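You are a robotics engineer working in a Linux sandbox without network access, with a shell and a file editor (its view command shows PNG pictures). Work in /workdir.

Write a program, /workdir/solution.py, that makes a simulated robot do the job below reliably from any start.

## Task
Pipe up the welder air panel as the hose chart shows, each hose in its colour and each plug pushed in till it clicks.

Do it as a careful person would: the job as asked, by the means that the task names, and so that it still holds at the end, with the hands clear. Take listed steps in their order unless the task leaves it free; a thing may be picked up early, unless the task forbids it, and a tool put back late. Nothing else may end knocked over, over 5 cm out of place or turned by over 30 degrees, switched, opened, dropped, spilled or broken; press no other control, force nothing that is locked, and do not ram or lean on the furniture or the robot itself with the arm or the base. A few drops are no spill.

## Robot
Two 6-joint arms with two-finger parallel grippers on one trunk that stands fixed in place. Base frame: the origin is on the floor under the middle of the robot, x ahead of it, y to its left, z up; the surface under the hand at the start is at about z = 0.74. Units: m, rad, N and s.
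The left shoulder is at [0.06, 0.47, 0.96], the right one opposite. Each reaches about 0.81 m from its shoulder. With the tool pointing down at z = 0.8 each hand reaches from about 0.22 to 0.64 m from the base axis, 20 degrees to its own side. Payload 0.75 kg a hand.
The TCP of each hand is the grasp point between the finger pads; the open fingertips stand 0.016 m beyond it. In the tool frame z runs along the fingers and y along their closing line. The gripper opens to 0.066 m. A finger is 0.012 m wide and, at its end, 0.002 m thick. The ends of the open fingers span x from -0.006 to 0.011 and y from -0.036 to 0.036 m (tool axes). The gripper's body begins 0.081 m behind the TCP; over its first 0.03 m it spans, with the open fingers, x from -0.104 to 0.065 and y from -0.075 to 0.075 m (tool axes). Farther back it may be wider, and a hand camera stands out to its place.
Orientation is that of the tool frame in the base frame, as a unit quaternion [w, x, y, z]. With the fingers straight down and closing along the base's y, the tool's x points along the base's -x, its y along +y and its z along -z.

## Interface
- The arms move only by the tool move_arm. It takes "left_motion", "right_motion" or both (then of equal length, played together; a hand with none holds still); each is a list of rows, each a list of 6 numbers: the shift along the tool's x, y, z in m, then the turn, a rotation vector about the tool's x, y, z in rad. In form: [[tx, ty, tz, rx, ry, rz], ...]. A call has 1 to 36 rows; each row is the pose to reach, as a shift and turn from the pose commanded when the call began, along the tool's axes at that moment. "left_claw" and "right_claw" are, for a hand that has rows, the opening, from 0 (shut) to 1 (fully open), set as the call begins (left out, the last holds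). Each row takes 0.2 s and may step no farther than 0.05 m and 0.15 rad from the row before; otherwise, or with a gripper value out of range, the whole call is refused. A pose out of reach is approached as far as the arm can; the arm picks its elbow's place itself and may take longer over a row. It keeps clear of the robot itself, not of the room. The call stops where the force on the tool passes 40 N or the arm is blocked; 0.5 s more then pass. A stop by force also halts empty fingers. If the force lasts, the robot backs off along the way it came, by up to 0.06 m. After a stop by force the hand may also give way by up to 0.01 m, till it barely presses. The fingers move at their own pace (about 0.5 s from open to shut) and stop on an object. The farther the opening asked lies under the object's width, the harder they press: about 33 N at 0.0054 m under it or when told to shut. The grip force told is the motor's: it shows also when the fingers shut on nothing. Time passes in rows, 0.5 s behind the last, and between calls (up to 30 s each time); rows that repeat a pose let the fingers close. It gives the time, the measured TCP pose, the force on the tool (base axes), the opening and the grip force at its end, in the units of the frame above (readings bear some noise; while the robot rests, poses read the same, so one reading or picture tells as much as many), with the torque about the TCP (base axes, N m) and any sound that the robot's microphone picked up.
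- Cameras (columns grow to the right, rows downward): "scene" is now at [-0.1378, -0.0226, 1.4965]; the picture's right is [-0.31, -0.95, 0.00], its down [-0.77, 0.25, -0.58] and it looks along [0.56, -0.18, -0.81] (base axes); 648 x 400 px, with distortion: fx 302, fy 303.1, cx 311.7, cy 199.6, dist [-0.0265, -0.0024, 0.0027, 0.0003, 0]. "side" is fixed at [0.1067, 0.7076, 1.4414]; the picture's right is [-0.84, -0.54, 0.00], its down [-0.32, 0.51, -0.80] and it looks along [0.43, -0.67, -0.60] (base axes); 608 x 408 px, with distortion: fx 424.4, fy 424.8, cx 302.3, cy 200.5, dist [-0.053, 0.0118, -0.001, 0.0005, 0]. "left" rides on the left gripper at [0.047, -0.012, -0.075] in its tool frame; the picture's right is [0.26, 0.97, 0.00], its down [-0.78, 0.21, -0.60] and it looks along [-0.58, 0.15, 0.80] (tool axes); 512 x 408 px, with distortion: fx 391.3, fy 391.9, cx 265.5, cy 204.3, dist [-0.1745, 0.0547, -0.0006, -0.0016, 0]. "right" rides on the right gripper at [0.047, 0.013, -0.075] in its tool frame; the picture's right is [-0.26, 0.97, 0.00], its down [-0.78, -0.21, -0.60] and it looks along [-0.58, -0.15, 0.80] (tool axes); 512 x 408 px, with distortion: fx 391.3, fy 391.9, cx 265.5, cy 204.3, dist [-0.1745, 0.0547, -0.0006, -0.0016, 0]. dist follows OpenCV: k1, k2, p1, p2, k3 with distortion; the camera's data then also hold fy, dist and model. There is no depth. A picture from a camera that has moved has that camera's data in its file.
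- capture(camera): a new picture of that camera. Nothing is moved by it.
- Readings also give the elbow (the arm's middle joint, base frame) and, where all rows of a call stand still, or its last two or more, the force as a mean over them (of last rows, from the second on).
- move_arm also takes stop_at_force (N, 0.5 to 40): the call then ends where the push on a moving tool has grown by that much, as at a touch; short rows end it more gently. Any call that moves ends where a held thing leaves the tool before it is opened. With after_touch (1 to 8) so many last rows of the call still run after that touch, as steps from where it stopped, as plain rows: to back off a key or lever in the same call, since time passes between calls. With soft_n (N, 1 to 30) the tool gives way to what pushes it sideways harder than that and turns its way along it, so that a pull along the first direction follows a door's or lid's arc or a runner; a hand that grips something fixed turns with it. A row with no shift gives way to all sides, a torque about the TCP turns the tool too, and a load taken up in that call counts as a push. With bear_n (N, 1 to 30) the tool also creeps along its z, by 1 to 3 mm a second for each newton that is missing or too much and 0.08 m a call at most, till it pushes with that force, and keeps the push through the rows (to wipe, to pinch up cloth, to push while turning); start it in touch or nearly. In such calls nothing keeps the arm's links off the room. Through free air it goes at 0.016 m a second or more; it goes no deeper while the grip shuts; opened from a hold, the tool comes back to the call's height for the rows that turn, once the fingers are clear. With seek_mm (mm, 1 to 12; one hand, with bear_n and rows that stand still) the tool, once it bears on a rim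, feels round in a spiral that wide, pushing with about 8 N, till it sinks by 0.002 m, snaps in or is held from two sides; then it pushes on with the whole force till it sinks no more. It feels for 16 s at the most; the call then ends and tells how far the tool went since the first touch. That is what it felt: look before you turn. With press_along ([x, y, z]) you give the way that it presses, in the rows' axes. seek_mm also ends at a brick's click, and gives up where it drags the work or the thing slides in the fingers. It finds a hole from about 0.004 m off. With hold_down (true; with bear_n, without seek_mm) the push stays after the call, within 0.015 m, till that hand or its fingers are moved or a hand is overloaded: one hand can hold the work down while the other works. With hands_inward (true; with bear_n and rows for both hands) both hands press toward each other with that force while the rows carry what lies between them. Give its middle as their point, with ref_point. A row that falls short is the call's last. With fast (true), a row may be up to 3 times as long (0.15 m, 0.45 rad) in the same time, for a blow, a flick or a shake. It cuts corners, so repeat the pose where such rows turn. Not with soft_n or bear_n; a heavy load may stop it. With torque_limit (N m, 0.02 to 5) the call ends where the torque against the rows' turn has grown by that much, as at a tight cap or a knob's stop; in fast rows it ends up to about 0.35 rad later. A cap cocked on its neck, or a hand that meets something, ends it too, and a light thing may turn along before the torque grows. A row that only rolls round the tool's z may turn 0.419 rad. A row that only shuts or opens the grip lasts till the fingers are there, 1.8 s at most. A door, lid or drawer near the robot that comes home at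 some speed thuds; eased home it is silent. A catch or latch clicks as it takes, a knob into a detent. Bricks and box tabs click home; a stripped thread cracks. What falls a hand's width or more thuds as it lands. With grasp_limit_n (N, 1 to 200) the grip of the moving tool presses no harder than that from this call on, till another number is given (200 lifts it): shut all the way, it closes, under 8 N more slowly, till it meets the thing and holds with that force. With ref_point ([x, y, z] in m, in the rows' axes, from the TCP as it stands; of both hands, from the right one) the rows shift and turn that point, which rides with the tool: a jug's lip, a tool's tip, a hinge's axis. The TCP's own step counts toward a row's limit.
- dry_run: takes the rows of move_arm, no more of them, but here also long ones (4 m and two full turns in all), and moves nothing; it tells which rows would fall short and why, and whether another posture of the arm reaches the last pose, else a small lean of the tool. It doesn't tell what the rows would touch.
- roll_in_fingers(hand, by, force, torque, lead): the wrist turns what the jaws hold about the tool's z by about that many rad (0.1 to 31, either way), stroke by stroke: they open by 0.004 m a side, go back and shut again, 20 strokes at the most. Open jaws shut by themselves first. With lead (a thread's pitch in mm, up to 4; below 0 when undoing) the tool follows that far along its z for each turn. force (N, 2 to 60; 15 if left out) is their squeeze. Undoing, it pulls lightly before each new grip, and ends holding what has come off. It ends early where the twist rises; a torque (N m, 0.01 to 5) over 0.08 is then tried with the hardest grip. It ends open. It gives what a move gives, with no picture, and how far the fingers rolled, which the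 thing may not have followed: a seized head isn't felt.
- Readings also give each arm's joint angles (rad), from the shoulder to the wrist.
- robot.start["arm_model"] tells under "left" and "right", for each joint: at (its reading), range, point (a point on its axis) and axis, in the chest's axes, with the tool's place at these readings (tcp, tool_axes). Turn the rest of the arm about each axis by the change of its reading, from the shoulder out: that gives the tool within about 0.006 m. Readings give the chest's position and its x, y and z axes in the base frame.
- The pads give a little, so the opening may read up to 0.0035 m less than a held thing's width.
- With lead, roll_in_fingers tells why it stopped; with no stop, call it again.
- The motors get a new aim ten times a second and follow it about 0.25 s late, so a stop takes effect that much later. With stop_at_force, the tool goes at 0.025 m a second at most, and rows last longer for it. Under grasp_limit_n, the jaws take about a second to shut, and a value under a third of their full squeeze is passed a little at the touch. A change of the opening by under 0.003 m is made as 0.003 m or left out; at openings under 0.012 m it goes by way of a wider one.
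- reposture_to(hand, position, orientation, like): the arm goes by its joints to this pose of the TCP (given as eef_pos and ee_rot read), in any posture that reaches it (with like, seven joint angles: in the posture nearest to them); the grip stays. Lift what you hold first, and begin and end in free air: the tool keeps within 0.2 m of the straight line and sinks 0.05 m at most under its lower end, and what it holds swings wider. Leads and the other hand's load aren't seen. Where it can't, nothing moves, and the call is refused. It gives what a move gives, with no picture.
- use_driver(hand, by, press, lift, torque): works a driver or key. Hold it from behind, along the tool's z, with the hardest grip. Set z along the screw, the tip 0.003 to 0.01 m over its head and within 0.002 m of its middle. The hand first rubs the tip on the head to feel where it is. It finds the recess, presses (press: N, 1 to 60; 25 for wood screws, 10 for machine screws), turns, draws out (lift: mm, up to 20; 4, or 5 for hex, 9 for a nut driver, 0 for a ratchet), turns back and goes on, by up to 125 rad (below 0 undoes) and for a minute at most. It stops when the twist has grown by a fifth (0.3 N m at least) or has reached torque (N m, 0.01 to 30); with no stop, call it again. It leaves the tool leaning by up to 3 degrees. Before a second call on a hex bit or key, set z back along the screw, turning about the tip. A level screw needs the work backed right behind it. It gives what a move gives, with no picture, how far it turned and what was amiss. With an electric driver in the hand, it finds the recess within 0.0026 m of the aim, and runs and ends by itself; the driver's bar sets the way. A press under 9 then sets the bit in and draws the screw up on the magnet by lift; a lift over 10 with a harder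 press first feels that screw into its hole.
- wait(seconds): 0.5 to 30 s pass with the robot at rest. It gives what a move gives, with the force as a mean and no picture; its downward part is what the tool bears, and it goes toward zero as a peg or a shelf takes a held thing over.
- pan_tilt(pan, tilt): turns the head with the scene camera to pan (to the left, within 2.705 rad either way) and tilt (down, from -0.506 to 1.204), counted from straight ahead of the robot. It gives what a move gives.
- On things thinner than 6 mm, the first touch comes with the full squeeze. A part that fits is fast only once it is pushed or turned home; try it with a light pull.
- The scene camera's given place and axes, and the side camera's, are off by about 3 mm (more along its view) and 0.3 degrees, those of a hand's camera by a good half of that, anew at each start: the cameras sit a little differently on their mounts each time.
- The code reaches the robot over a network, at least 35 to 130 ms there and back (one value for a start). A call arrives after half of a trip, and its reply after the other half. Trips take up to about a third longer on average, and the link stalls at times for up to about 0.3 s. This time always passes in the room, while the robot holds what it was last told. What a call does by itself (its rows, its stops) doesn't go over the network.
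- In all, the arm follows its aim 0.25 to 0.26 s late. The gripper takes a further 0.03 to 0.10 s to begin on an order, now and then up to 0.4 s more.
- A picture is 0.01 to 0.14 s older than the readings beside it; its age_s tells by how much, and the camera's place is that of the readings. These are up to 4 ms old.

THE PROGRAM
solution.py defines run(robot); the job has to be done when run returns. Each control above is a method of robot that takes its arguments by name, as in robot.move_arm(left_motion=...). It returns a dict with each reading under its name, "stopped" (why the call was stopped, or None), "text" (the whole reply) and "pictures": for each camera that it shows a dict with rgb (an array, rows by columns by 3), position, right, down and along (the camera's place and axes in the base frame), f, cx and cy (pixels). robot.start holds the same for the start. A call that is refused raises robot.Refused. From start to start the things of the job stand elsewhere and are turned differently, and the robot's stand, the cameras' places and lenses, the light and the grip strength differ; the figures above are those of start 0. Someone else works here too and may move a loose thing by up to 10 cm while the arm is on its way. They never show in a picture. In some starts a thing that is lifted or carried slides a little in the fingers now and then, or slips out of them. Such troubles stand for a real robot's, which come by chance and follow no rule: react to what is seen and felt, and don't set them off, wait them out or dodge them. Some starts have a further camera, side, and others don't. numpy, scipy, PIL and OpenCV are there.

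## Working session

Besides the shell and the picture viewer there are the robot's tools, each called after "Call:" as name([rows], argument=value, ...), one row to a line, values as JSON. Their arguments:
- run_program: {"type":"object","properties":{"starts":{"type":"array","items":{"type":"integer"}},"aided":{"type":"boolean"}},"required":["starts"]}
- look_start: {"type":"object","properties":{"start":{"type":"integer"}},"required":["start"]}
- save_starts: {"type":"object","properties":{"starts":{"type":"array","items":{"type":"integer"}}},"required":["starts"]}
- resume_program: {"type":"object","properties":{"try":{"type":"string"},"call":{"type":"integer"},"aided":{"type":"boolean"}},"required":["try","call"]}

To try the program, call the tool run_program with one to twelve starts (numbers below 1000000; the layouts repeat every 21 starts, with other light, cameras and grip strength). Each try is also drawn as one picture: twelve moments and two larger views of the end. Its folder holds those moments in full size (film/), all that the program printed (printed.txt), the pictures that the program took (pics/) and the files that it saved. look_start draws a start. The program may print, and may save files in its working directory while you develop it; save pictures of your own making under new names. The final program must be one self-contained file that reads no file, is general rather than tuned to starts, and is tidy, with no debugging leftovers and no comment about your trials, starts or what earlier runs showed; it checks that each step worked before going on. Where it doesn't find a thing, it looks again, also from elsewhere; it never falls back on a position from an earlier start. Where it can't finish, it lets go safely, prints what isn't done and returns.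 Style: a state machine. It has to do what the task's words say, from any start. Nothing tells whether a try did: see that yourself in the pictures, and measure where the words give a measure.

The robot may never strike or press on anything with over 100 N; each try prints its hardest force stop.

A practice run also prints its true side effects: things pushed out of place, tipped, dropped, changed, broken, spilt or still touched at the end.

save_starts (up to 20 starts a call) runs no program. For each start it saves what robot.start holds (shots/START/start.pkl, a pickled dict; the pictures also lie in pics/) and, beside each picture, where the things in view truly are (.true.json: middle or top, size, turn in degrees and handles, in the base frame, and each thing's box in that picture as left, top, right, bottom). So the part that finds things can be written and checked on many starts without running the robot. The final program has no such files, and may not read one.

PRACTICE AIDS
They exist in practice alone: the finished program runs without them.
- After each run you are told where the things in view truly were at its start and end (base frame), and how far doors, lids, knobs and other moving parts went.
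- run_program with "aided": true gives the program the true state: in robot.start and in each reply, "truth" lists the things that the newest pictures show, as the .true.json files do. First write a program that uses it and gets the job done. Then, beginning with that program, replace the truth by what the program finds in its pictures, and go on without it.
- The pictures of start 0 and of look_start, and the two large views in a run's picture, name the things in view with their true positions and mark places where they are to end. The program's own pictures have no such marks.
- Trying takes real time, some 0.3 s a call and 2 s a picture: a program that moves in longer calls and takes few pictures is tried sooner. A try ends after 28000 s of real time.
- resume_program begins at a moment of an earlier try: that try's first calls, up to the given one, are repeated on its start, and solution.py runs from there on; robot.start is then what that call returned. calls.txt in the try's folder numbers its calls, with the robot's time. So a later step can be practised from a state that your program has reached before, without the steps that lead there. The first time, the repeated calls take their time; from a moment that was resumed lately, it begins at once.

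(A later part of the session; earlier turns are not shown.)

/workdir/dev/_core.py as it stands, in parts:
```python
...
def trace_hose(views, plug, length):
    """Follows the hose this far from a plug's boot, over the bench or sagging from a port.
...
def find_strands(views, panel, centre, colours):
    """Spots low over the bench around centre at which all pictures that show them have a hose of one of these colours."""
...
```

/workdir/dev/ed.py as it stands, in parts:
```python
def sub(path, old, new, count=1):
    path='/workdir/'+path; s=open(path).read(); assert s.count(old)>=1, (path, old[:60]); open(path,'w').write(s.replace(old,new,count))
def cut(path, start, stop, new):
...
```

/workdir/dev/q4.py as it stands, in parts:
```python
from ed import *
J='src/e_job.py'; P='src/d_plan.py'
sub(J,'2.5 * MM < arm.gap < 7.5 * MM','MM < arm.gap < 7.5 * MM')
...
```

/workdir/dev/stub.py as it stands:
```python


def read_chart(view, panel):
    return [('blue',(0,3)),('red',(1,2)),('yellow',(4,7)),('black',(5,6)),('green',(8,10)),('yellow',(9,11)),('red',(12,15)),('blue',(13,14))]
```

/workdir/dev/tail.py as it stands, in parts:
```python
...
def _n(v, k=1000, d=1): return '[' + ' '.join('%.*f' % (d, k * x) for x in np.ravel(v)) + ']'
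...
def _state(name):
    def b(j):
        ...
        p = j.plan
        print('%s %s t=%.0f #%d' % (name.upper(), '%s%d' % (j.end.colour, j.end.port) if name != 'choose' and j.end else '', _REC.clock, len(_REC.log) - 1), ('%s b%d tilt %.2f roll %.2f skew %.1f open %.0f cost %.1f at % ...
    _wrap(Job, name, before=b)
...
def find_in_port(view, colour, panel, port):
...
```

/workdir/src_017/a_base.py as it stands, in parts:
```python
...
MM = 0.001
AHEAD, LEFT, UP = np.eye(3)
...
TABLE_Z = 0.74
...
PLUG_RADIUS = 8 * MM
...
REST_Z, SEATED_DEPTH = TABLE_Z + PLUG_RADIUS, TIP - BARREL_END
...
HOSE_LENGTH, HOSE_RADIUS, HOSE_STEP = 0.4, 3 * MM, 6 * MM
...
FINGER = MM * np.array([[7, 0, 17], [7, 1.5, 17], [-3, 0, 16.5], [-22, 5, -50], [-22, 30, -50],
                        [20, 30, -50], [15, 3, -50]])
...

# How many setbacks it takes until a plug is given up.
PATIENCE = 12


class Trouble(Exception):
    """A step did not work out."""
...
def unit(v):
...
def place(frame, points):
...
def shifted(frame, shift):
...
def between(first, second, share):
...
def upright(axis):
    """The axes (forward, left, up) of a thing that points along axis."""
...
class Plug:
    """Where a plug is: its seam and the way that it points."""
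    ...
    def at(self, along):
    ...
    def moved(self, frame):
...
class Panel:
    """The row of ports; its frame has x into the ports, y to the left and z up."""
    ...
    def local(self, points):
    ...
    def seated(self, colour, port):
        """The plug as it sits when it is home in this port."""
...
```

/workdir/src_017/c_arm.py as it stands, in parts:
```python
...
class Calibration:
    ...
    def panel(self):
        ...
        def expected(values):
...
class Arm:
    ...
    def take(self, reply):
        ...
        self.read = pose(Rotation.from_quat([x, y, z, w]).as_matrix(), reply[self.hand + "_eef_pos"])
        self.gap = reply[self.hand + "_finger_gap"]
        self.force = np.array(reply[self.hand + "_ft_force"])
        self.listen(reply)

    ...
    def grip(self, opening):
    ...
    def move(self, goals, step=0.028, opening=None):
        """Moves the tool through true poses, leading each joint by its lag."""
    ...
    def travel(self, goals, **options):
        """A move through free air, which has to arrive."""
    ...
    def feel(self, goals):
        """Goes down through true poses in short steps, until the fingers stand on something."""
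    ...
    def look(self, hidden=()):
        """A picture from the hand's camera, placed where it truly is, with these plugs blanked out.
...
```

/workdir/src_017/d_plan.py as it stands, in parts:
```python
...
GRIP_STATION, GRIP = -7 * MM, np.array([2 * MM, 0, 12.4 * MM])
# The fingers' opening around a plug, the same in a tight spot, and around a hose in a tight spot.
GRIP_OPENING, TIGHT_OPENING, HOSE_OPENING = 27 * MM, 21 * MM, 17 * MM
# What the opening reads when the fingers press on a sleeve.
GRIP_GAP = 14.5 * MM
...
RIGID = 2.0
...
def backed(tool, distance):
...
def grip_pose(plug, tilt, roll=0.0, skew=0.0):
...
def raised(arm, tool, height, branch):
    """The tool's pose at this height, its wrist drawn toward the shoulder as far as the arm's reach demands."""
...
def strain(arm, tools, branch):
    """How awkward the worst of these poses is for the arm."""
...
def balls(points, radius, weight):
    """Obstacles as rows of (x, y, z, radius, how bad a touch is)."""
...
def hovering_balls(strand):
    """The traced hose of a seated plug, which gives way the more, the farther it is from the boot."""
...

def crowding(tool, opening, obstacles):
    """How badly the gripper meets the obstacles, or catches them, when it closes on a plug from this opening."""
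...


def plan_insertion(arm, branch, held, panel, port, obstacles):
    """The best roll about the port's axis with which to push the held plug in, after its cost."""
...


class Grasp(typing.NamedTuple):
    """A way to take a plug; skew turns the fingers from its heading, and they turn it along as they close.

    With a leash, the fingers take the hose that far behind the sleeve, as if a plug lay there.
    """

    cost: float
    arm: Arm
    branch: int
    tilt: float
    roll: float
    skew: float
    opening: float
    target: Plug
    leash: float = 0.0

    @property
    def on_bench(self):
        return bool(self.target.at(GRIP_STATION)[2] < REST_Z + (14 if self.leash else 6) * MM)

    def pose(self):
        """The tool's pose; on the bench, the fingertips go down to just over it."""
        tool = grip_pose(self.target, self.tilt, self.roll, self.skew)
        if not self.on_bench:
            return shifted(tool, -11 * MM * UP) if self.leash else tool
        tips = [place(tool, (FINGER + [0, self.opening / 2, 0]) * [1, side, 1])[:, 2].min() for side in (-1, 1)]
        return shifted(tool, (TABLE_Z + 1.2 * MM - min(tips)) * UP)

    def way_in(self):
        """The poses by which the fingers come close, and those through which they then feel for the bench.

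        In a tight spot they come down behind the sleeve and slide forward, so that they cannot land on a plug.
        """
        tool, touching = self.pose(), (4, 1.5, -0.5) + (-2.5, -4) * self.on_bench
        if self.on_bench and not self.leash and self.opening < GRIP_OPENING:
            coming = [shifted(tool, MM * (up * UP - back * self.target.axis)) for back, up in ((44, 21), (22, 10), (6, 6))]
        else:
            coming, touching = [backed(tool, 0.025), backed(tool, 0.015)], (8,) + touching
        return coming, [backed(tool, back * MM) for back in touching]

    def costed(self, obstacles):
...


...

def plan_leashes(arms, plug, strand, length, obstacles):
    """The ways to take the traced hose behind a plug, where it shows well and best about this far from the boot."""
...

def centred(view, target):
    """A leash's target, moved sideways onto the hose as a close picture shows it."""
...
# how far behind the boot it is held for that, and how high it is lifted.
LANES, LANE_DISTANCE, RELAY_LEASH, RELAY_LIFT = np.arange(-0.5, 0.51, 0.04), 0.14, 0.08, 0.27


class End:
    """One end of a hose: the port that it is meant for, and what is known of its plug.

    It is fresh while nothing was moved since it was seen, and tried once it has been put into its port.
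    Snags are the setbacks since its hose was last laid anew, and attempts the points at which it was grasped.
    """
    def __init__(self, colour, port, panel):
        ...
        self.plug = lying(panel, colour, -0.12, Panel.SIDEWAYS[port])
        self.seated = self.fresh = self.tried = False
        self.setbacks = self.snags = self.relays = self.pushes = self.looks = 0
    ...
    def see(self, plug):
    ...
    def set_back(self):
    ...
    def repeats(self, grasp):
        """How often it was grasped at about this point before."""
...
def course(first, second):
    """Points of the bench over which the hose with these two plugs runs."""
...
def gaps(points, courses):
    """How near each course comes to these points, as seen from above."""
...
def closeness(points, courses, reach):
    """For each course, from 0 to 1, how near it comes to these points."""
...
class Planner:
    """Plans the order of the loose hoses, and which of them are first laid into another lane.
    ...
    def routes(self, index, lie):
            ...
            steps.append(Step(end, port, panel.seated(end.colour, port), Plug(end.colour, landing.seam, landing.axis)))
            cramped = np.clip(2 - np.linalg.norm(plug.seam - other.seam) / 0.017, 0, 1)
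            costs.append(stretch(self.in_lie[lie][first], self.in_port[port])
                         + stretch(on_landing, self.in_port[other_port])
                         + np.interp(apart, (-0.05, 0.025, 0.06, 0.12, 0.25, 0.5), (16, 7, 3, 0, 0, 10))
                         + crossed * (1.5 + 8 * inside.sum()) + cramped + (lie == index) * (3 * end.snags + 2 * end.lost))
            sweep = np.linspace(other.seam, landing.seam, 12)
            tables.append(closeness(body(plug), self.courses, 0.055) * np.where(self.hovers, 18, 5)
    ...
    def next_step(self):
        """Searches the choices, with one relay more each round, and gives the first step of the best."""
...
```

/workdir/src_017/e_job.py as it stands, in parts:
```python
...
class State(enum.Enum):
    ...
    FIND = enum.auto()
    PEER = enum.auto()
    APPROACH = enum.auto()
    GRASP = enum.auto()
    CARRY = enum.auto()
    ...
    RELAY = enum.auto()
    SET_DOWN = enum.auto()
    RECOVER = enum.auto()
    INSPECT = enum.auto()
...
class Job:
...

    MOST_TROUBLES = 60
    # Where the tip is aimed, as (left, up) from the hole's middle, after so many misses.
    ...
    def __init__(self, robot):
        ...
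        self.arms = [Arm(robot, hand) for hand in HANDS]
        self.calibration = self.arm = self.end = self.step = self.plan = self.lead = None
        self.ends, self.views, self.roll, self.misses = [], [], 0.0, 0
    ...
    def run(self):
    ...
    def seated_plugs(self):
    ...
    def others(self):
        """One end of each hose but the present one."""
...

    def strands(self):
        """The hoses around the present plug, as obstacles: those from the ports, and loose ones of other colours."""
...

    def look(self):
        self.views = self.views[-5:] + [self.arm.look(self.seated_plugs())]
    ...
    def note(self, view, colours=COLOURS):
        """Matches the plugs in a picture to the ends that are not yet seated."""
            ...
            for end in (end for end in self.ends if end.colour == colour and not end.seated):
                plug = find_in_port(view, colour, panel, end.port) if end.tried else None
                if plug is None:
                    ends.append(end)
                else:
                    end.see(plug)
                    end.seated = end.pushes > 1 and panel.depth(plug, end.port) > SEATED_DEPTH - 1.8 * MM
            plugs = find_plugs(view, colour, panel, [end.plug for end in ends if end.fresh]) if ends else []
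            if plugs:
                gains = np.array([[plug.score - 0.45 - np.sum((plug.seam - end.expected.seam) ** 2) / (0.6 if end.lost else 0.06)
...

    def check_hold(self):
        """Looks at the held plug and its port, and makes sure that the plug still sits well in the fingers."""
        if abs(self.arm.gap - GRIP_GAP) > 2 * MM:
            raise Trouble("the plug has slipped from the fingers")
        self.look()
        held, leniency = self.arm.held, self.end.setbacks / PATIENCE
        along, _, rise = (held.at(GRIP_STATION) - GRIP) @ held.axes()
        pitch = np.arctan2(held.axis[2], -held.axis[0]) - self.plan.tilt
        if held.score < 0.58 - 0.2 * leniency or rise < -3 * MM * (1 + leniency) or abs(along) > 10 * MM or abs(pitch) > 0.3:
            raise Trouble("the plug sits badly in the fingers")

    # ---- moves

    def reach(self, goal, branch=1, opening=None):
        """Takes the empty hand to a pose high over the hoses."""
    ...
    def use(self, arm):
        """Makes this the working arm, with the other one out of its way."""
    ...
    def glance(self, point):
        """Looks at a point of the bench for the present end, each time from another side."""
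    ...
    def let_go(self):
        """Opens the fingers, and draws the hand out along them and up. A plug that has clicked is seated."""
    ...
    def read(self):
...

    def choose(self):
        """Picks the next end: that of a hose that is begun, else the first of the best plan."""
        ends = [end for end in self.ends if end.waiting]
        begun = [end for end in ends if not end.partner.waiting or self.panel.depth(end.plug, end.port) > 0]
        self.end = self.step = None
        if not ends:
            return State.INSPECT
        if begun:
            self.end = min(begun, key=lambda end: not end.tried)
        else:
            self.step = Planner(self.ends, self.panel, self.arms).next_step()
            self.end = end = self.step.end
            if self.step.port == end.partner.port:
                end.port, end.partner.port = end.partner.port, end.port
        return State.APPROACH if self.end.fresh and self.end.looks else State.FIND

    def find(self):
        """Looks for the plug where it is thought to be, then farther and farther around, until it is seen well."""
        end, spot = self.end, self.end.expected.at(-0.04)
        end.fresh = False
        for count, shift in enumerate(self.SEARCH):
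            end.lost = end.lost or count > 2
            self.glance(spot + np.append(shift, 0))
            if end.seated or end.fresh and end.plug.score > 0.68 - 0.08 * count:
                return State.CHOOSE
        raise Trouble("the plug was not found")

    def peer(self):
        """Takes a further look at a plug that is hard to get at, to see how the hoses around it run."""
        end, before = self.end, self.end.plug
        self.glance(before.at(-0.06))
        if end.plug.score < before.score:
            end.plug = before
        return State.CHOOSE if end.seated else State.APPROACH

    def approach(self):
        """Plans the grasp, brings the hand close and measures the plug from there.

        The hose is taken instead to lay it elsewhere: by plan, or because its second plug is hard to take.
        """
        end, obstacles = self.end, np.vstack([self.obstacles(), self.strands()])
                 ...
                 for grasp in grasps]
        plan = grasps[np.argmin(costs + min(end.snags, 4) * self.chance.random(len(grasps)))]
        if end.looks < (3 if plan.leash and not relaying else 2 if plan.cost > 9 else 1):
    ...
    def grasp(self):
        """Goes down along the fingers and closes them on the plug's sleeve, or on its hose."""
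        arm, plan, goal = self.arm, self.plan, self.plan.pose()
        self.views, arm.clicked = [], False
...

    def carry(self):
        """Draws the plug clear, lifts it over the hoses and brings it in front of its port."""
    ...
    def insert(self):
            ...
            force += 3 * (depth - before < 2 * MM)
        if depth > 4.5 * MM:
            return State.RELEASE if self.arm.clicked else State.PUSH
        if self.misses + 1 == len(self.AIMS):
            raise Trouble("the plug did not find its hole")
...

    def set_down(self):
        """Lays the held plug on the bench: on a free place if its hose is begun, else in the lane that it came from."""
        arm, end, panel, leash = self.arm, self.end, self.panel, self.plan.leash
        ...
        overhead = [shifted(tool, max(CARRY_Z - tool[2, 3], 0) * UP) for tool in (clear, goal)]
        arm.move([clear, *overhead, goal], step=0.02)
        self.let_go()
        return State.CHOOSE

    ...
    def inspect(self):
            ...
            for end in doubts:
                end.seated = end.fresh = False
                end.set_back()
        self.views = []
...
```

```bash
cd /workdir/dev && cat > e1.py <<'E'
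from ed import *
P='src/d_plan.py'; J='src/e_job.py'; A='src/a_base.py'; C='src/c_arm.py'
sub(A,'''# How many setbacks it takes until a plug is given up.
PATIENCE = 12
''','''# How many setbacks it takes until a plug is given up, and how many seconds until the whole job is.
PATIENCE, TIME_ALLOWED = 22, 3600
''')
sub(C,'''        self.gap = reply[self.hand + "_finger_gap"]
''','''        self.gap, self.clock = reply[self.hand + "_finger_gap"], reply["clock"]
''')
sub(P,'''# The fingers' opening around a plug, the same in a tight spot, and around a hose in a tight spot.
GRIP_OPENING, TIGHT_OPENING, HOSE_OPENING = 27 * MM, 21 * MM, 17 * MM
''','''# The fingers' opening around a plug that rolls about, one that lies still, one in a tight spot, and a hose there.
WIDE_OPENING, GRIP_OPENING, TIGHT_OPENING, HOSE_OPENING = 44 * MM, 27 * MM, 21 * MM, 17 * MM
# Where else the fingers may come down, to slide up to a plug from there: as (behind, left) of its sleeve.
ENTRIES = MM * np.array([[32, 22], [32, -22], [32, 42], [32, -42], [50, 0], [50, 20], [50, -20], [70, 0]])
''')
cut(P,'def crowding(','def plan_insertion(','''def beside_fingers(tool, opening, points):
    """Points in the tool's axes, and how far each is outside the fingers: edgewise, and along their closing line."""
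    x, y, z = ((points - tool[:3, 3]) @ tool[:3, :3]).T
    rise = np.clip((17 * MM - z) / (67 * MM), 0, 1.5)
    edgewise = np.max([-3 * MM - 19 * MM * rise - x, x - 7 * MM - 13 * MM * rise, z - 17 * MM], axis=0)
    return x, y, z, edgewise, np.abs(y) - opening / 2 - 1.5 * MM - 28.5 * MM * rise


def crowding(tool, opening, obstacles):
    """How badly the gripper meets the obstacles, or catches them, when it closes on a plug from this opening."""
    x, y, z, edgewise, sideways = beside_fingers(tool, opening, obstacles[:, :3])
    body = np.max([-0.104 - x, x - 0.065, np.abs(y) - 0.075, z + 0.081], axis=0)
    clearance = np.minimum(np.maximum(edgewise, sideways), body) - obstacles[:, 3]
    if np.any((clearance < 0.5 * MM) & (obstacles[:, 4] >= RIGID)):
        return np.inf
    caught = np.maximum(edgewise, np.abs(y) - opening / 2) < 2 * MM + np.minimum(obstacles[:, 3], HOSE_RADIUS)
    touches = obstacles[:, 4] * (np.clip(4 * MM - clearance, 0, 9 * MM) / (2.5 * MM)) ** 2
    return np.max(touches, initial=0) + min(caught @ np.where(obstacles[:, 3] > 0, 12, 4), 28)


def shoving(tools, opening, strand):
    """How hard it is to push a hovering hose aside with the back of a finger, on the way through these poses."""
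    side, cost = 0, 0.0
    for tool in tools:
        _, y, _, edgewise, sideways = beside_fingers(tool, opening, strand[:, :3])
        abreast = np.flatnonzero(edgewise < HOSE_RADIUS + 2 * MM)
        if len(abreast) and not side:
            nearest = min(y[abreast], key=abs)
            side, cost = np.sign(nearest), np.interp(abs(nearest) - opening / 2, (2 * MM, 9 * MM), (28, 0))
        shifts = np.clip(np.abs(y) - side * y - sideways + HOSE_RADIUS, 0, None)[abreast]
        cost = max(cost, 2 * np.max(shifts / (0.45 * HOSE_STEP * (abreast + 1) + 4 * MM), initial=0) ** 2)
    return cost


''')
cut(P,'class Grasp(','def plan_leashes(','''class Grasp(typing.NamedTuple):
    """A way to take a plug; skew turns the fingers from its heading, and they turn it along as they close.

    With a leash, the fingers take the hose that far behind the sleeve, as if a plug lay there.
    With an entry, they come down there and slide up to the plug, pushing hovering hoses aside.
    """

    cost: float
    arm: Arm
    branch: int
    tilt: float
    roll: float
    skew: float
    opening: float
    target: Plug
    leash: float = 0.0
    entry: tuple = ()

    @property
    def on_bench(self):
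        return bool(self.target.at(GRIP_STATION)[2] < REST_Z + (14 if self.leash else 6) * MM)

    def pose(self):
        """The tool's pose; on the bench, the fingertips go down to just over it."""
        tool = grip_pose(self.target, self.tilt, self.roll, self.skew)
        if not self.on_bench:
            return shifted(tool, -11 * MM * UP) if self.leash else tool
        tips = [place(tool, (FINGER + [0, self.opening / 2, 0]) * [1, side, 1])[:, 2].min() for side in (-1, 1)]
        return shifted(tool, (TABLE_Z + 1.2 * MM - min(tips)) * UP)

    def run_up(self):
        """The poses through which the fingers slide up to the sleeve from behind."""
        tool, axes = self.pose(), upright(unit(self.target.axis * [1, 1, 0]))
        spots = [(*self.entry, 11 * MM), (28 * MM, 0, 10 * MM)] if self.entry else MM * np.array([(44, 0, 21), (22, 0, 10)])
        return [shifted(tool, axes @ (-back, left, up)) for back, left, up in (*spots, (6 * MM, 0, 6 * MM))]

    def way_in(self):
        """The poses by which the fingers come close, and those through which they then feel for the bench.

        In a tight spot they slide up from behind too, so that they cannot land on a plug.
        """
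        tool, coming, touching = self.pose(), self.run_up(), (4, 1.5, -0.5) + (-2.5, -4) * self.on_bench
        if self.entry:
            coming.insert(0, backed(coming[0], 0.06))
        elif self.leash or not self.on_bench or self.opening >= GRIP_OPENING:
            coming, touching = [backed(tool, 0.025), backed(tool, 0.015)], (8,) + touching
        return coming, [backed(tool, back * MM) for back in touching]

    def costed(self, obstacles):
        """The same, with the cost of the arm's posture and of what is in the way."""
        tool = self.pose()
        cost = self.cost + crowding(tool, self.opening, obstacles)
        if cost < np.inf:
            cost += strain(self.arm, [tool, backed(tool, 0.04), shifted(tool, 0.07 * UP)], self.branch)
        return self._replace(cost=cost)

    def entered(self, entry, obstacles, strands):
        """The same by way of this entry, with the cost of coming down there and of sliding up."""
        grasp = self._replace(entry=tuple(entry))
        first, *rest = grasp.run_up()
        tools = [first, between(first, rest[0], 0.5), rest[0], between(*rest, 0.5), self.pose()]
        cost = 2.5 + np.sum((entry / (0.06, 0.035)) ** 2) + crowding(first, self.opening, obstacles)
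        cost += sum(shoving(tools, self.opening, strand) for strand in strands)
        return grasp._replace(cost=self.cost + cost + strain(self.arm, [backed(first, 0.06)], self.branch) / 2)


def plan_grasps(arms, plug, panel, port, obstacles, strands, restless):
    """The ways to take the plug, each costed together with pushing it into its port; strands hover around it."""
    lying = plug.seam[2] < TABLE_Z + 3 * PLUG_RADIUS
    rolls = np.linspace(-1, 1, 5) * (0.12 if lying else 0.48)
    skews = (0,) if panel.depth(plug, port) > 0 else (0, -0.2, 0.2, -0.4, 0.4, -0.6, 0.6)
    openings = {WIDE_OPENING: 0, GRIP_OPENING: 3, TIGHT_OPENING: 5} if restless else {GRIP_OPENING: 0, TIGHT_OPENING: 1.5}
    nearby = obstacles[np.linalg.norm(obstacles[:, :2] - plug.seam[:2], axis=1) < 0.2]
    ways = []
    for arm, branch, tilt in itertools.product(arms, (1, -1), np.arange(0.25, 0.86, 0.1)):
        held = plug.moved(np.linalg.inv(grip_pose(plug, tilt)))
        cost = min(plan_insertion(arm, branch, held, panel, port, obstacles)[0], 14)
        cost += ((tilt - 0.58) / 0.17) ** 2 + (branch < 0)
        for roll, skew, opening in itertools.product(rolls, skews, openings):
            extra = (roll / rolls[-1]) ** 2 + (skew / 0.17) ** 2 + openings[opening]
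            ways.append(Grasp(cost + extra, arm, branch, tilt, roll, skew, opening + 0.025 * abs(skew), plug))
    everything = np.vstack([nearby, *strands])
    grasps = [way.costed(everything) for way in ways]
    if ways[0].on_bench and strands and min(grasp.cost for grasp in grasps) > 5:
        firm = nearby[(nearby[:, 4] >= RIGID) | (nearby[:, 2] < TABLE_Z + 0.02)]
        ways = sorted((way.costed(firm) for way in ways), key=lambda way: way.cost)[:60]
        grasps += [way.entered(entry, everything, strands) for way in ways for entry in ENTRIES]
    return grasps


''')
sub(P,'''    It is fresh while nothing was moved since it was seen, and tried once it has been put into its port.
''','''    It is fresh while nothing was moved since it was seen, and tried while it may stick in its port.
    It is restless once it was seen to roll about.
''')
sub(P,"self.seated = self.fresh = self.tried = False","self.seated = self.fresh = self.tried = self.restless = False")
sub(P,'''            cramped = np.clip(2 - np.linalg.norm(plug.seam - other.seam) / 0.017, 0, 1)
''','''            cramped = np.clip(2 - np.linalg.norm(plug.seam - other.seam) / 0.017, 0, 1)
            remote = np.interp(panel.local(np.array([plug.seam, other.seam]))[:, 0].min(), (-0.27, -0.21), (18, 0))
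''')
sub(P,'''                         + crossed * (1.5 + 8 * inside.sum()) + cramped + (lie == index) * (3 * end.snags + 2 * end.lost))
''','''                         + crossed * (1.5 + 8 * inside.sum()) + cramped + remote
                         + (lie == index) * (3 * end.snags + 2 * end.lost))
''')
open('/workdir/'+P,'a').write('''
def plan_haul(grasp, end, panel, others, chance):
    """Where to lay a hose that is held between its port and its unseen plug, and where that plug should then lie."""
    courses = [course(other.plug, other.partner.plug) for other in others]
    options = []
    for side, yaw in itertools.product((-1, 1), (0.8, 1.1, 1.4)):
        sideways = Panel.SIDEWAYS[end.partner.port] + side * 0.1
        tool = grasp._replace(target=lying(panel, end.colour, -0.13, sideways, -side * yaw)).pose()
        plug = lying(panel, end.colour, -0.17, sideways + side * 0.12, side * (np.pi - yaw))
        cost = min(strain(grasp.arm, [tool, shifted(tool, HAUL_LIFT * UP)], grasp.branch), 100) - 5 * yaw
        options.append((cost + 8 * closeness(body(plug), courses, 0.07).sum() + 4 * chance.random(), tool, plug))
    return min(options, key=lambda option: option[0])[1:]

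''')
sub(P,'''RELAY_LEASH, RELAY_LIFT = np.arange(-0.5, 0.51, 0.04), 0.14, 0.08, 0.27
''','''RELAY_LEASH, RELAY_LIFT = np.arange(-0.5, 0.51, 0.04), 0.14, 0.08, 0.27
# How far from its seated plug a hose is taken to haul the other plug into view, and how high it is lifted.
HAUL_LEASH, HAUL_LIFT = 0.22, 0.13
''')

sub(J,"    PEER = enum.auto()\n","    PEER = enum.auto()\n    PLAN = enum.auto()\n")
sub(J,"    SET_DOWN = enum.auto()\n","    HAUL = enum.auto()\n    SET_DOWN = enum.auto()\n")
sub(J,"MOST_TROUBLES = 60","MOST_TROUBLES = 150")
sub(J,"self.calibration = self.arm = self.end = self.step = self.plan = self.lead = None","self.calibration = self.arm = self.end = self.step = self.way = self.lead = None")
s=open('/workdir/'+J).read()
import re
s=s.replace('self.plan','self.way'); s=re.sub(r'\bplan\.(?=[a-z_])','way.',s); s=s.replace('arm, plan, goal','arm, way, goal').replace('        plan = grasps','        way = grasps')
open('/workdir/'+J,'w').write(s)
cut(J,'    def strands(self):','    def look(self):','''    def hovering(self):
        """The hoses that come from the ports around the present plug, each as a row of obstacles."""
        return [hovering_balls(trace_hose(self.views, seated, 0.17)) for seated in self.seated_plugs()
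                if abs((seated.seam - self.end.plug.at(-0.04)) @ self.panel.left) < 0.19]

    def loose(self):
        """The loose hoses of other colours around the present plug, as obstacles."""
        plug = self.end.plug
        colours = {end.colour for end in self.others() if not (end.seated and end.partner.seated)
                   and gaps(plug.at(-0.04)[None], [course(end.plug, end.partner.plug)])[0] < 0.15}
        return balls(find_strands(self.views, self.panel, plug.seam, colours - {plug.colour}), 0.0, 0.2)

''')
sub(J,'''                plug = find_in_port(view, colour, panel, end.port) if end.tried else None
                if plug is None:
                    ends.append(end)
                else:
                    end.see(plug)
                    end.seated = end.pushes > 1 and panel.depth(plug, end.port) > SEATED_DEPTH - 1.8 * MM
''','''                plug = find_in_port(view, colour, panel, end.port) if end.tried else None
                if plug is not None:
                    end.see(plug)
                    end.seated = end.pushes > 1 and panel.depth(plug, end.port) > SEATED_DEPTH - 1.8 * MM
                elif not end.tried or end.port in view.rings or end.looks > 2:
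                    end.tried = end.tried and end.port not in view.rings
                    ends.append(end)
''')
cut(J,'    def check_hold(self):','    # ---- moves','''    def check_hold(self):
        """Looks at the held plug and its port, and makes sure that the plug can be set in as it is held."""
        if abs(self.arm.gap - GRIP_GAP) > 2 * MM:
            raise Trouble("the plug has slipped from the fingers")
        self.look()
        held = self.arm.held
        along, _, rise = (held.at(GRIP_STATION) - GRIP) @ held.axes()
        pitch = np.arctan2(held.axis[2], -held.axis[0]) - self.way.tilt
        if held.score < 0.42 or rise < -4.5 * MM or abs(along) > 15 * MM or abs(pitch) > 0.35:
            raise Trouble("the plug sits badly in the fingers")

''')
cut(J,'    def choose(self):','    def carry(self):','''    def choose(self):
        """Picks the next end: that of a hose that is begun, else the first of the best plan."""
        ends = [end for end in self.ends if end.waiting]
        begun = [end for end in ends if end.tried or not end.partner.waiting]
        self.end = self.step = None
        if max(arm.clock for arm in self.arms) > TIME_ALLOWED:
            return State.FINISH
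        if not ends:
            return State.INSPECT
        if begun:
            self.end = min(begun, key=lambda end: not end.tried)
        else:
            self.step = Planner(self.ends, self.panel, self.arms).next_step()
            self.end = end = self.step.end
            if self.step.port == end.partner.port:
                end.port, end.partner.port = end.partner.port, end.port
        return State.PLAN if self.end.fresh and self.end.looks else State.FIND

    def find(self):
        """Looks for the plug where it is thought to be, then farther and farther around, until it is seen well."""
        end, spot = self.end, self.end.expected.at(-0.04)
        end.fresh = False
        for count, shift in enumerate(self.SEARCH):
            end.lost = end.lost or count > 2
            self.glance(spot + np.append(shift, 0))
            if end.seated or end.fresh and end.plug.score > 0.68 - 0.08 * count:
                return State.CHOOSE
        if not end.partner.seated:
            raise Trouble("the plug was not found")
        end.plug, end.looks, self.views = lying(self.panel, end.colour, -0.12, Panel.SIDEWAYS[end.partner.port]), 0, []
        return State.PEER

    def peer(self):
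        """Takes a further look at a plug that is hard to get at, to see how the hoses around it run."""
        end, before = self.end, self.end.plug
        self.glance(before.at(-0.06))
        if end.plug.score < before.score:
            end.plug = before
        return State.CHOOSE if end.seated else State.PLAN

    def plan(self):
        """Picks the way to take the plug.

        The hose is taken instead to lay it elsewhere: by plan, or because its second plug is hard to take or to find.
        """
        end, strands, obstacles = self.end, self.hovering(), np.vstack([self.obstacles(), self.loose()])
        relaying, grasps = self.step is not None and self.step.port is None, []
        if not (relaying or end.lost):
            grasps += plan_grasps(self.arms, end.plug, self.panel, end.port, obstacles, strands, end.restless)
        if relaying or end.partner.seated and self.panel.depth(end.plug, end.port) < 0:
            plug, length, longest = ((end.plug, RELAY_LEASH, 0.11) if relaying else
                                     (end.partner.plug, HAUL_LEASH, 0.26) if end.lost else (end.plug, 0.04, 0.14))
            grasps += plan_leashes([self.step.arm] if relaying else self.arms, plug, trace_hose(self.views, plug, longest),
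                                   length, np.vstack([obstacles, *strands]))
        costs = [grasp.cost + (grasp.arm is not self.arm) + 7 * end.repeats(grasp) + (13 + 2 * end.relays) * (grasp.leash > 0)
                 for grasp in grasps]
        self.way = way = grasps[np.argmin(costs + min(end.snags, 4) * self.chance.random(len(grasps)))]
        if end.looks < (3 if way.leash and not relaying else 2 if way.cost > 9 or way.entry else 1):
            return State.PEER
        if way.cost == np.inf or self.step is not None and way.cost > 15 + 3 * end.setbacks:
            raise Trouble("there is no room for the fingers")
        return State.APPROACH

    def approach(self):
        """Brings the hand close and measures the plug from there."""
        end, way = self.end, self.way
        self.use(way.arm)
        arm, near = way.arm, backed(way.pose(), 0.075 if way.entry else 0.04)
        high = raised(arm, backed(near, 0.03), near[2, 3] + (0.045 if way.entry else 0.075), way.branch)
        if arm.astray or arm.branch != way.branch or np.linalg.norm((arm.tool - near)[:2, 3]) > 0.15:
            self.reach(raised(arm, high, high[2, 3] + 0.03, way.branch), way.branch)
        arm.travel([high, backed(near, 0.02), near], opening=way.opening + 12 * MM * (not way.leash))
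        before, view = end.plug, self.look()
        self.note(view, [end.colour])
        if end.seated:
            return State.RELEASE
        if np.linalg.norm(end.plug.seam - before.seam) > (25 if end.restless else 8) * MM or end.plug.axis @ before.axis < 0.97:
            end.restless = end.partner.seated
            raise Trouble("the plug is not where it was")
        self.way = way._replace(target=centred(view, way.target) if way.leash else end.plug)
        return State.GRASP

    def grasp(self):
        """Goes down along the fingers and closes them on the plug's sleeve, or on its hose."""
        arm, way, goal = self.arm, self.way, self.way.pose()
        self.views, arm.clicked = [], False
        for end in self.ends:
            end.fresh, end.looks = False, 0
        self.end.attempts.append(way.target.at(GRIP_STATION))
        coming, touching = way.way_in()
        arm.travel(coming, step=0.016, opening=way.opening)
        arm.feel(touching)
        if (goal - arm.tool)[:3, 3] @ goal[:3, 2] > 7 * MM:
            raise Trouble("the fingers were held up")
        arm.grip(0)
        if not (MM < arm.gap < 7.5 * MM if way.leash else abs(arm.gap - GRIP_GAP) < 0.8 * MM):
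            raise Trouble(f"the fingers closed to {arm.gap / MM:.1f} mm")
        held = way.target.moved(np.linalg.inv(goal if way.on_bench else arm.tool))
        axis = unit(held.axis * [1, 0, 1])
        arm.held = Plug(held.colour, held.at(GRIP_STATION) * [1, 0, 1] + (way.leash - GRIP_STATION) * axis, axis)
        self.roll, self.misses = way.roll, 0
        if way.leash:
            return State.HAUL if self.end.lost else State.SET_DOWN if self.step is None else State.RELAY
        if way.entry:
            arm.travel(way.run_up()[::-1], step=0.016)
        depth = self.panel.depth(way.target, self.end.port)
        if depth > 6 * MM and self.end.setbacks % 4 < 3:
            arm.move([shifted(arm.tool, 1.5 * MM * self.panel.inward)])
            return State.INSERT
        return State.ALIGN if depth > 0 else State.CARRY

''')
sub(J,'''        if depth > 4.5 * MM:
            return State.RELEASE if self.arm.clicked else State.PUSH
''','''        if self.arm.clicked:
            return State.RELEASE
        if depth >= 6.5 * MM:
            return State.PUSH
''')
sub(J,'''    def set_down(self):
''','''    def haul(self):
        """Lifts a hose whose free plug is out of sight, and lays it down sideways along the panel."""
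        arm, end = self.arm, self.end
        goal, end.plug = plan_haul(self.way, end, self.panel, self.others(), self.chance)
        end.lost, arm.held = False, None
        end.set_back()
        arm.move([shifted(arm.tool, 0.04 * UP), shifted(goal, HAUL_LIFT * UP), shifted(goal, 4 * MM * UP)], step=0.02)
        self.let_go()
        return State.CHOOSE

    def set_down(self):
''')
sub(J,'''        arm.move([clear, *overhead, goal], step=0.02)
''','''        arm.move([clear, *overhead, goal], step=0.02)
        end.tried = False
''')
sub(J,'''                end.seated = end.fresh = False
''','''                end.seated, end.fresh, end.tried = False, False, True
''')
s=open('/workdir/dev/tail.py').read()
s=s.replace('j.plan','j.way').replace("(' leash %.0f' % (p.leash * 1000) if p.leash else '')","(' leash %.0f' % (p.leash * 1000) if p.leash else '') + (' entry %s' % _n(p.entry, d=0) if p.entry else '') + (' LOST' if j.end.lost else '')")
open('/workdir/dev/tail.py','w').write(s)
E
python3 e1.py && cd .. && ./build.sh 16 && grep -n "plan\b" src/e_job.py; cat dev/v3.py
```

```text
250:        """Picks the next end: that of a hose that is begun, else the first of the best plan."""
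289:    def plan(self):
292:        The hose is taken instead to lay it elsewhere: by plan, or because its second plug is hard to take or to find.
from v1 import *
import _core
CH=[('blue',(0,3)),('red',(1,2)),('yellow',(4,7)),('black',(5,6)),('green',(8,10)),('yellow',(9,11)),('red',(12,15)),('blue',(13,14))]
class Stop(Exception): pass
def job(run,idx):
    vs,panel,d,plug=case(run,idx); L=loadlog(run); st=dict(L[0][2]); st['pictures']={h:pic(L[0],h) for h in HANDS}
    j=Job(Fake(st)); j.calibration=Calibration(d['panel']); j.calibration.state=d['state']
    for a in j.arms: a.calibration=j.calibration
    for c,ports in CH:
        a,b=(End(c,p,panel) for p in ports); a.partner,b.partner=b,a; j.ends+=[a,b]
    for e in j.ends:
        if (e.colour,e.port) in d['seated']: e.seated=True; e.lost=False; e.plug=panel.seated(e.colour,e.port)
        elif (e.colour,e.port)==d['end']: j.end=e; e.see(plug); e.looks=3
        else: e.plug=lying(panel,e.colour,-0.14,0.65+0.002*e.port)
    j.views=vs[:-1][-6:]; return j,vs[-1]
for a in sys.argv[1:]:
    run,i=a.split(':'); j,near=job('014_start'+run,int(i)); t=time.time()
    Arm.travel=Arm.jump=lambda *a,**k:None; j.look=lambda: near; j.note=lambda *a:None
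    try: j.approach()
    except Trouble as e: print(a,e); continue
    p=j.plan; P=j.panel; y0=Panel.SIDEWAYS[j.end.partner.port]
    loc=lambda q:'%s/%.0f'%(np.round((P.local(q.seam)+[0,-y0,0.05])*1000),np.degrees(np.arctan2(q.axis[1],q.axis[0])))
    s='%s %.1fs B %s -> %s tilt %.2f skew %.1f open %.0f cost %.1f leash %.0f at %s'%(a,time.time()-t,loc(j.end.plug),p.arm.hand[0],p.tilt,p.skew,p.opening*1000,p.cost,p.leash*1000,loc(p.target))
    p.way_in()
    if p.leash:
        arm=j.arm; goal=p.pose(); arm.read=arm.chain.forward(arm.solve(goal,1)); arm.branch=1; arm.feel=arm.grip=lambda *a:None; arm.gap=0.005; j.grasp()
        got=[]; arm.move=lambda g,**k:got.extend(g); j.let_go=lambda:None; j.set_down()
        s+=' rest '+loc(j.end.plug)+' path '+' '.join(str(np.round((P.local(g[:3,3])+[0,-y0,0.05])*1000).astype(int)) for g in got)
    print(s)
```

```bash
cd /workdir; ls; cat build.sh; wc -l src/*.py dev/tail.py; ls runs | tail -20
```

```text
build.sh
dev
pics
runs
shots
solution.py
src
src_008
src_010
src_012
src_016
src_017
start0
#!/bin/bash
# usage: build.sh LIMIT [extra files]   (dev build)   |   build.sh final
cd /workdir
if [ "$1" = final ]; then cat src/[a-z]_*.py > solution.py; exit; fi
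L=$1; shift
python - "$L" "$@" <<'P'
import sys,glob
s=''.join(open(f).read() for f in sorted(glob.glob('src/[a-z]_*.py')))
if 'def read_chart' not in s: s+=open('dev/stub.py').read()
s+=open('dev/tail.py').read().replace('LIMIT_PLACEHOLDER',sys.argv[1]).replace('EXTRA_PLACEHOLDER',''.join(open(f).read() for f in sys.argv[2:]))
open('solution.py','w').write(s); compile(s,'s','exec')
P
   240 src/a_base.py
    96 src/b_panel.py
   321 src/b_plug.py
    57 src/b_sheet.py
   318 src/c_arm.py
   558 src/d_plan.py
   512 src/e_job.py
    91 dev/tail.py
  2193 total
016_start13
016_start2
016_start23
016_start25
016_start27
016_start28
016_start5
016_start7
017_start54
017_start55
017_start56
017_start57
017_start58
017_start59
017_start60
017_start61
017_start62
017_start63
017_start64
017_start65
```

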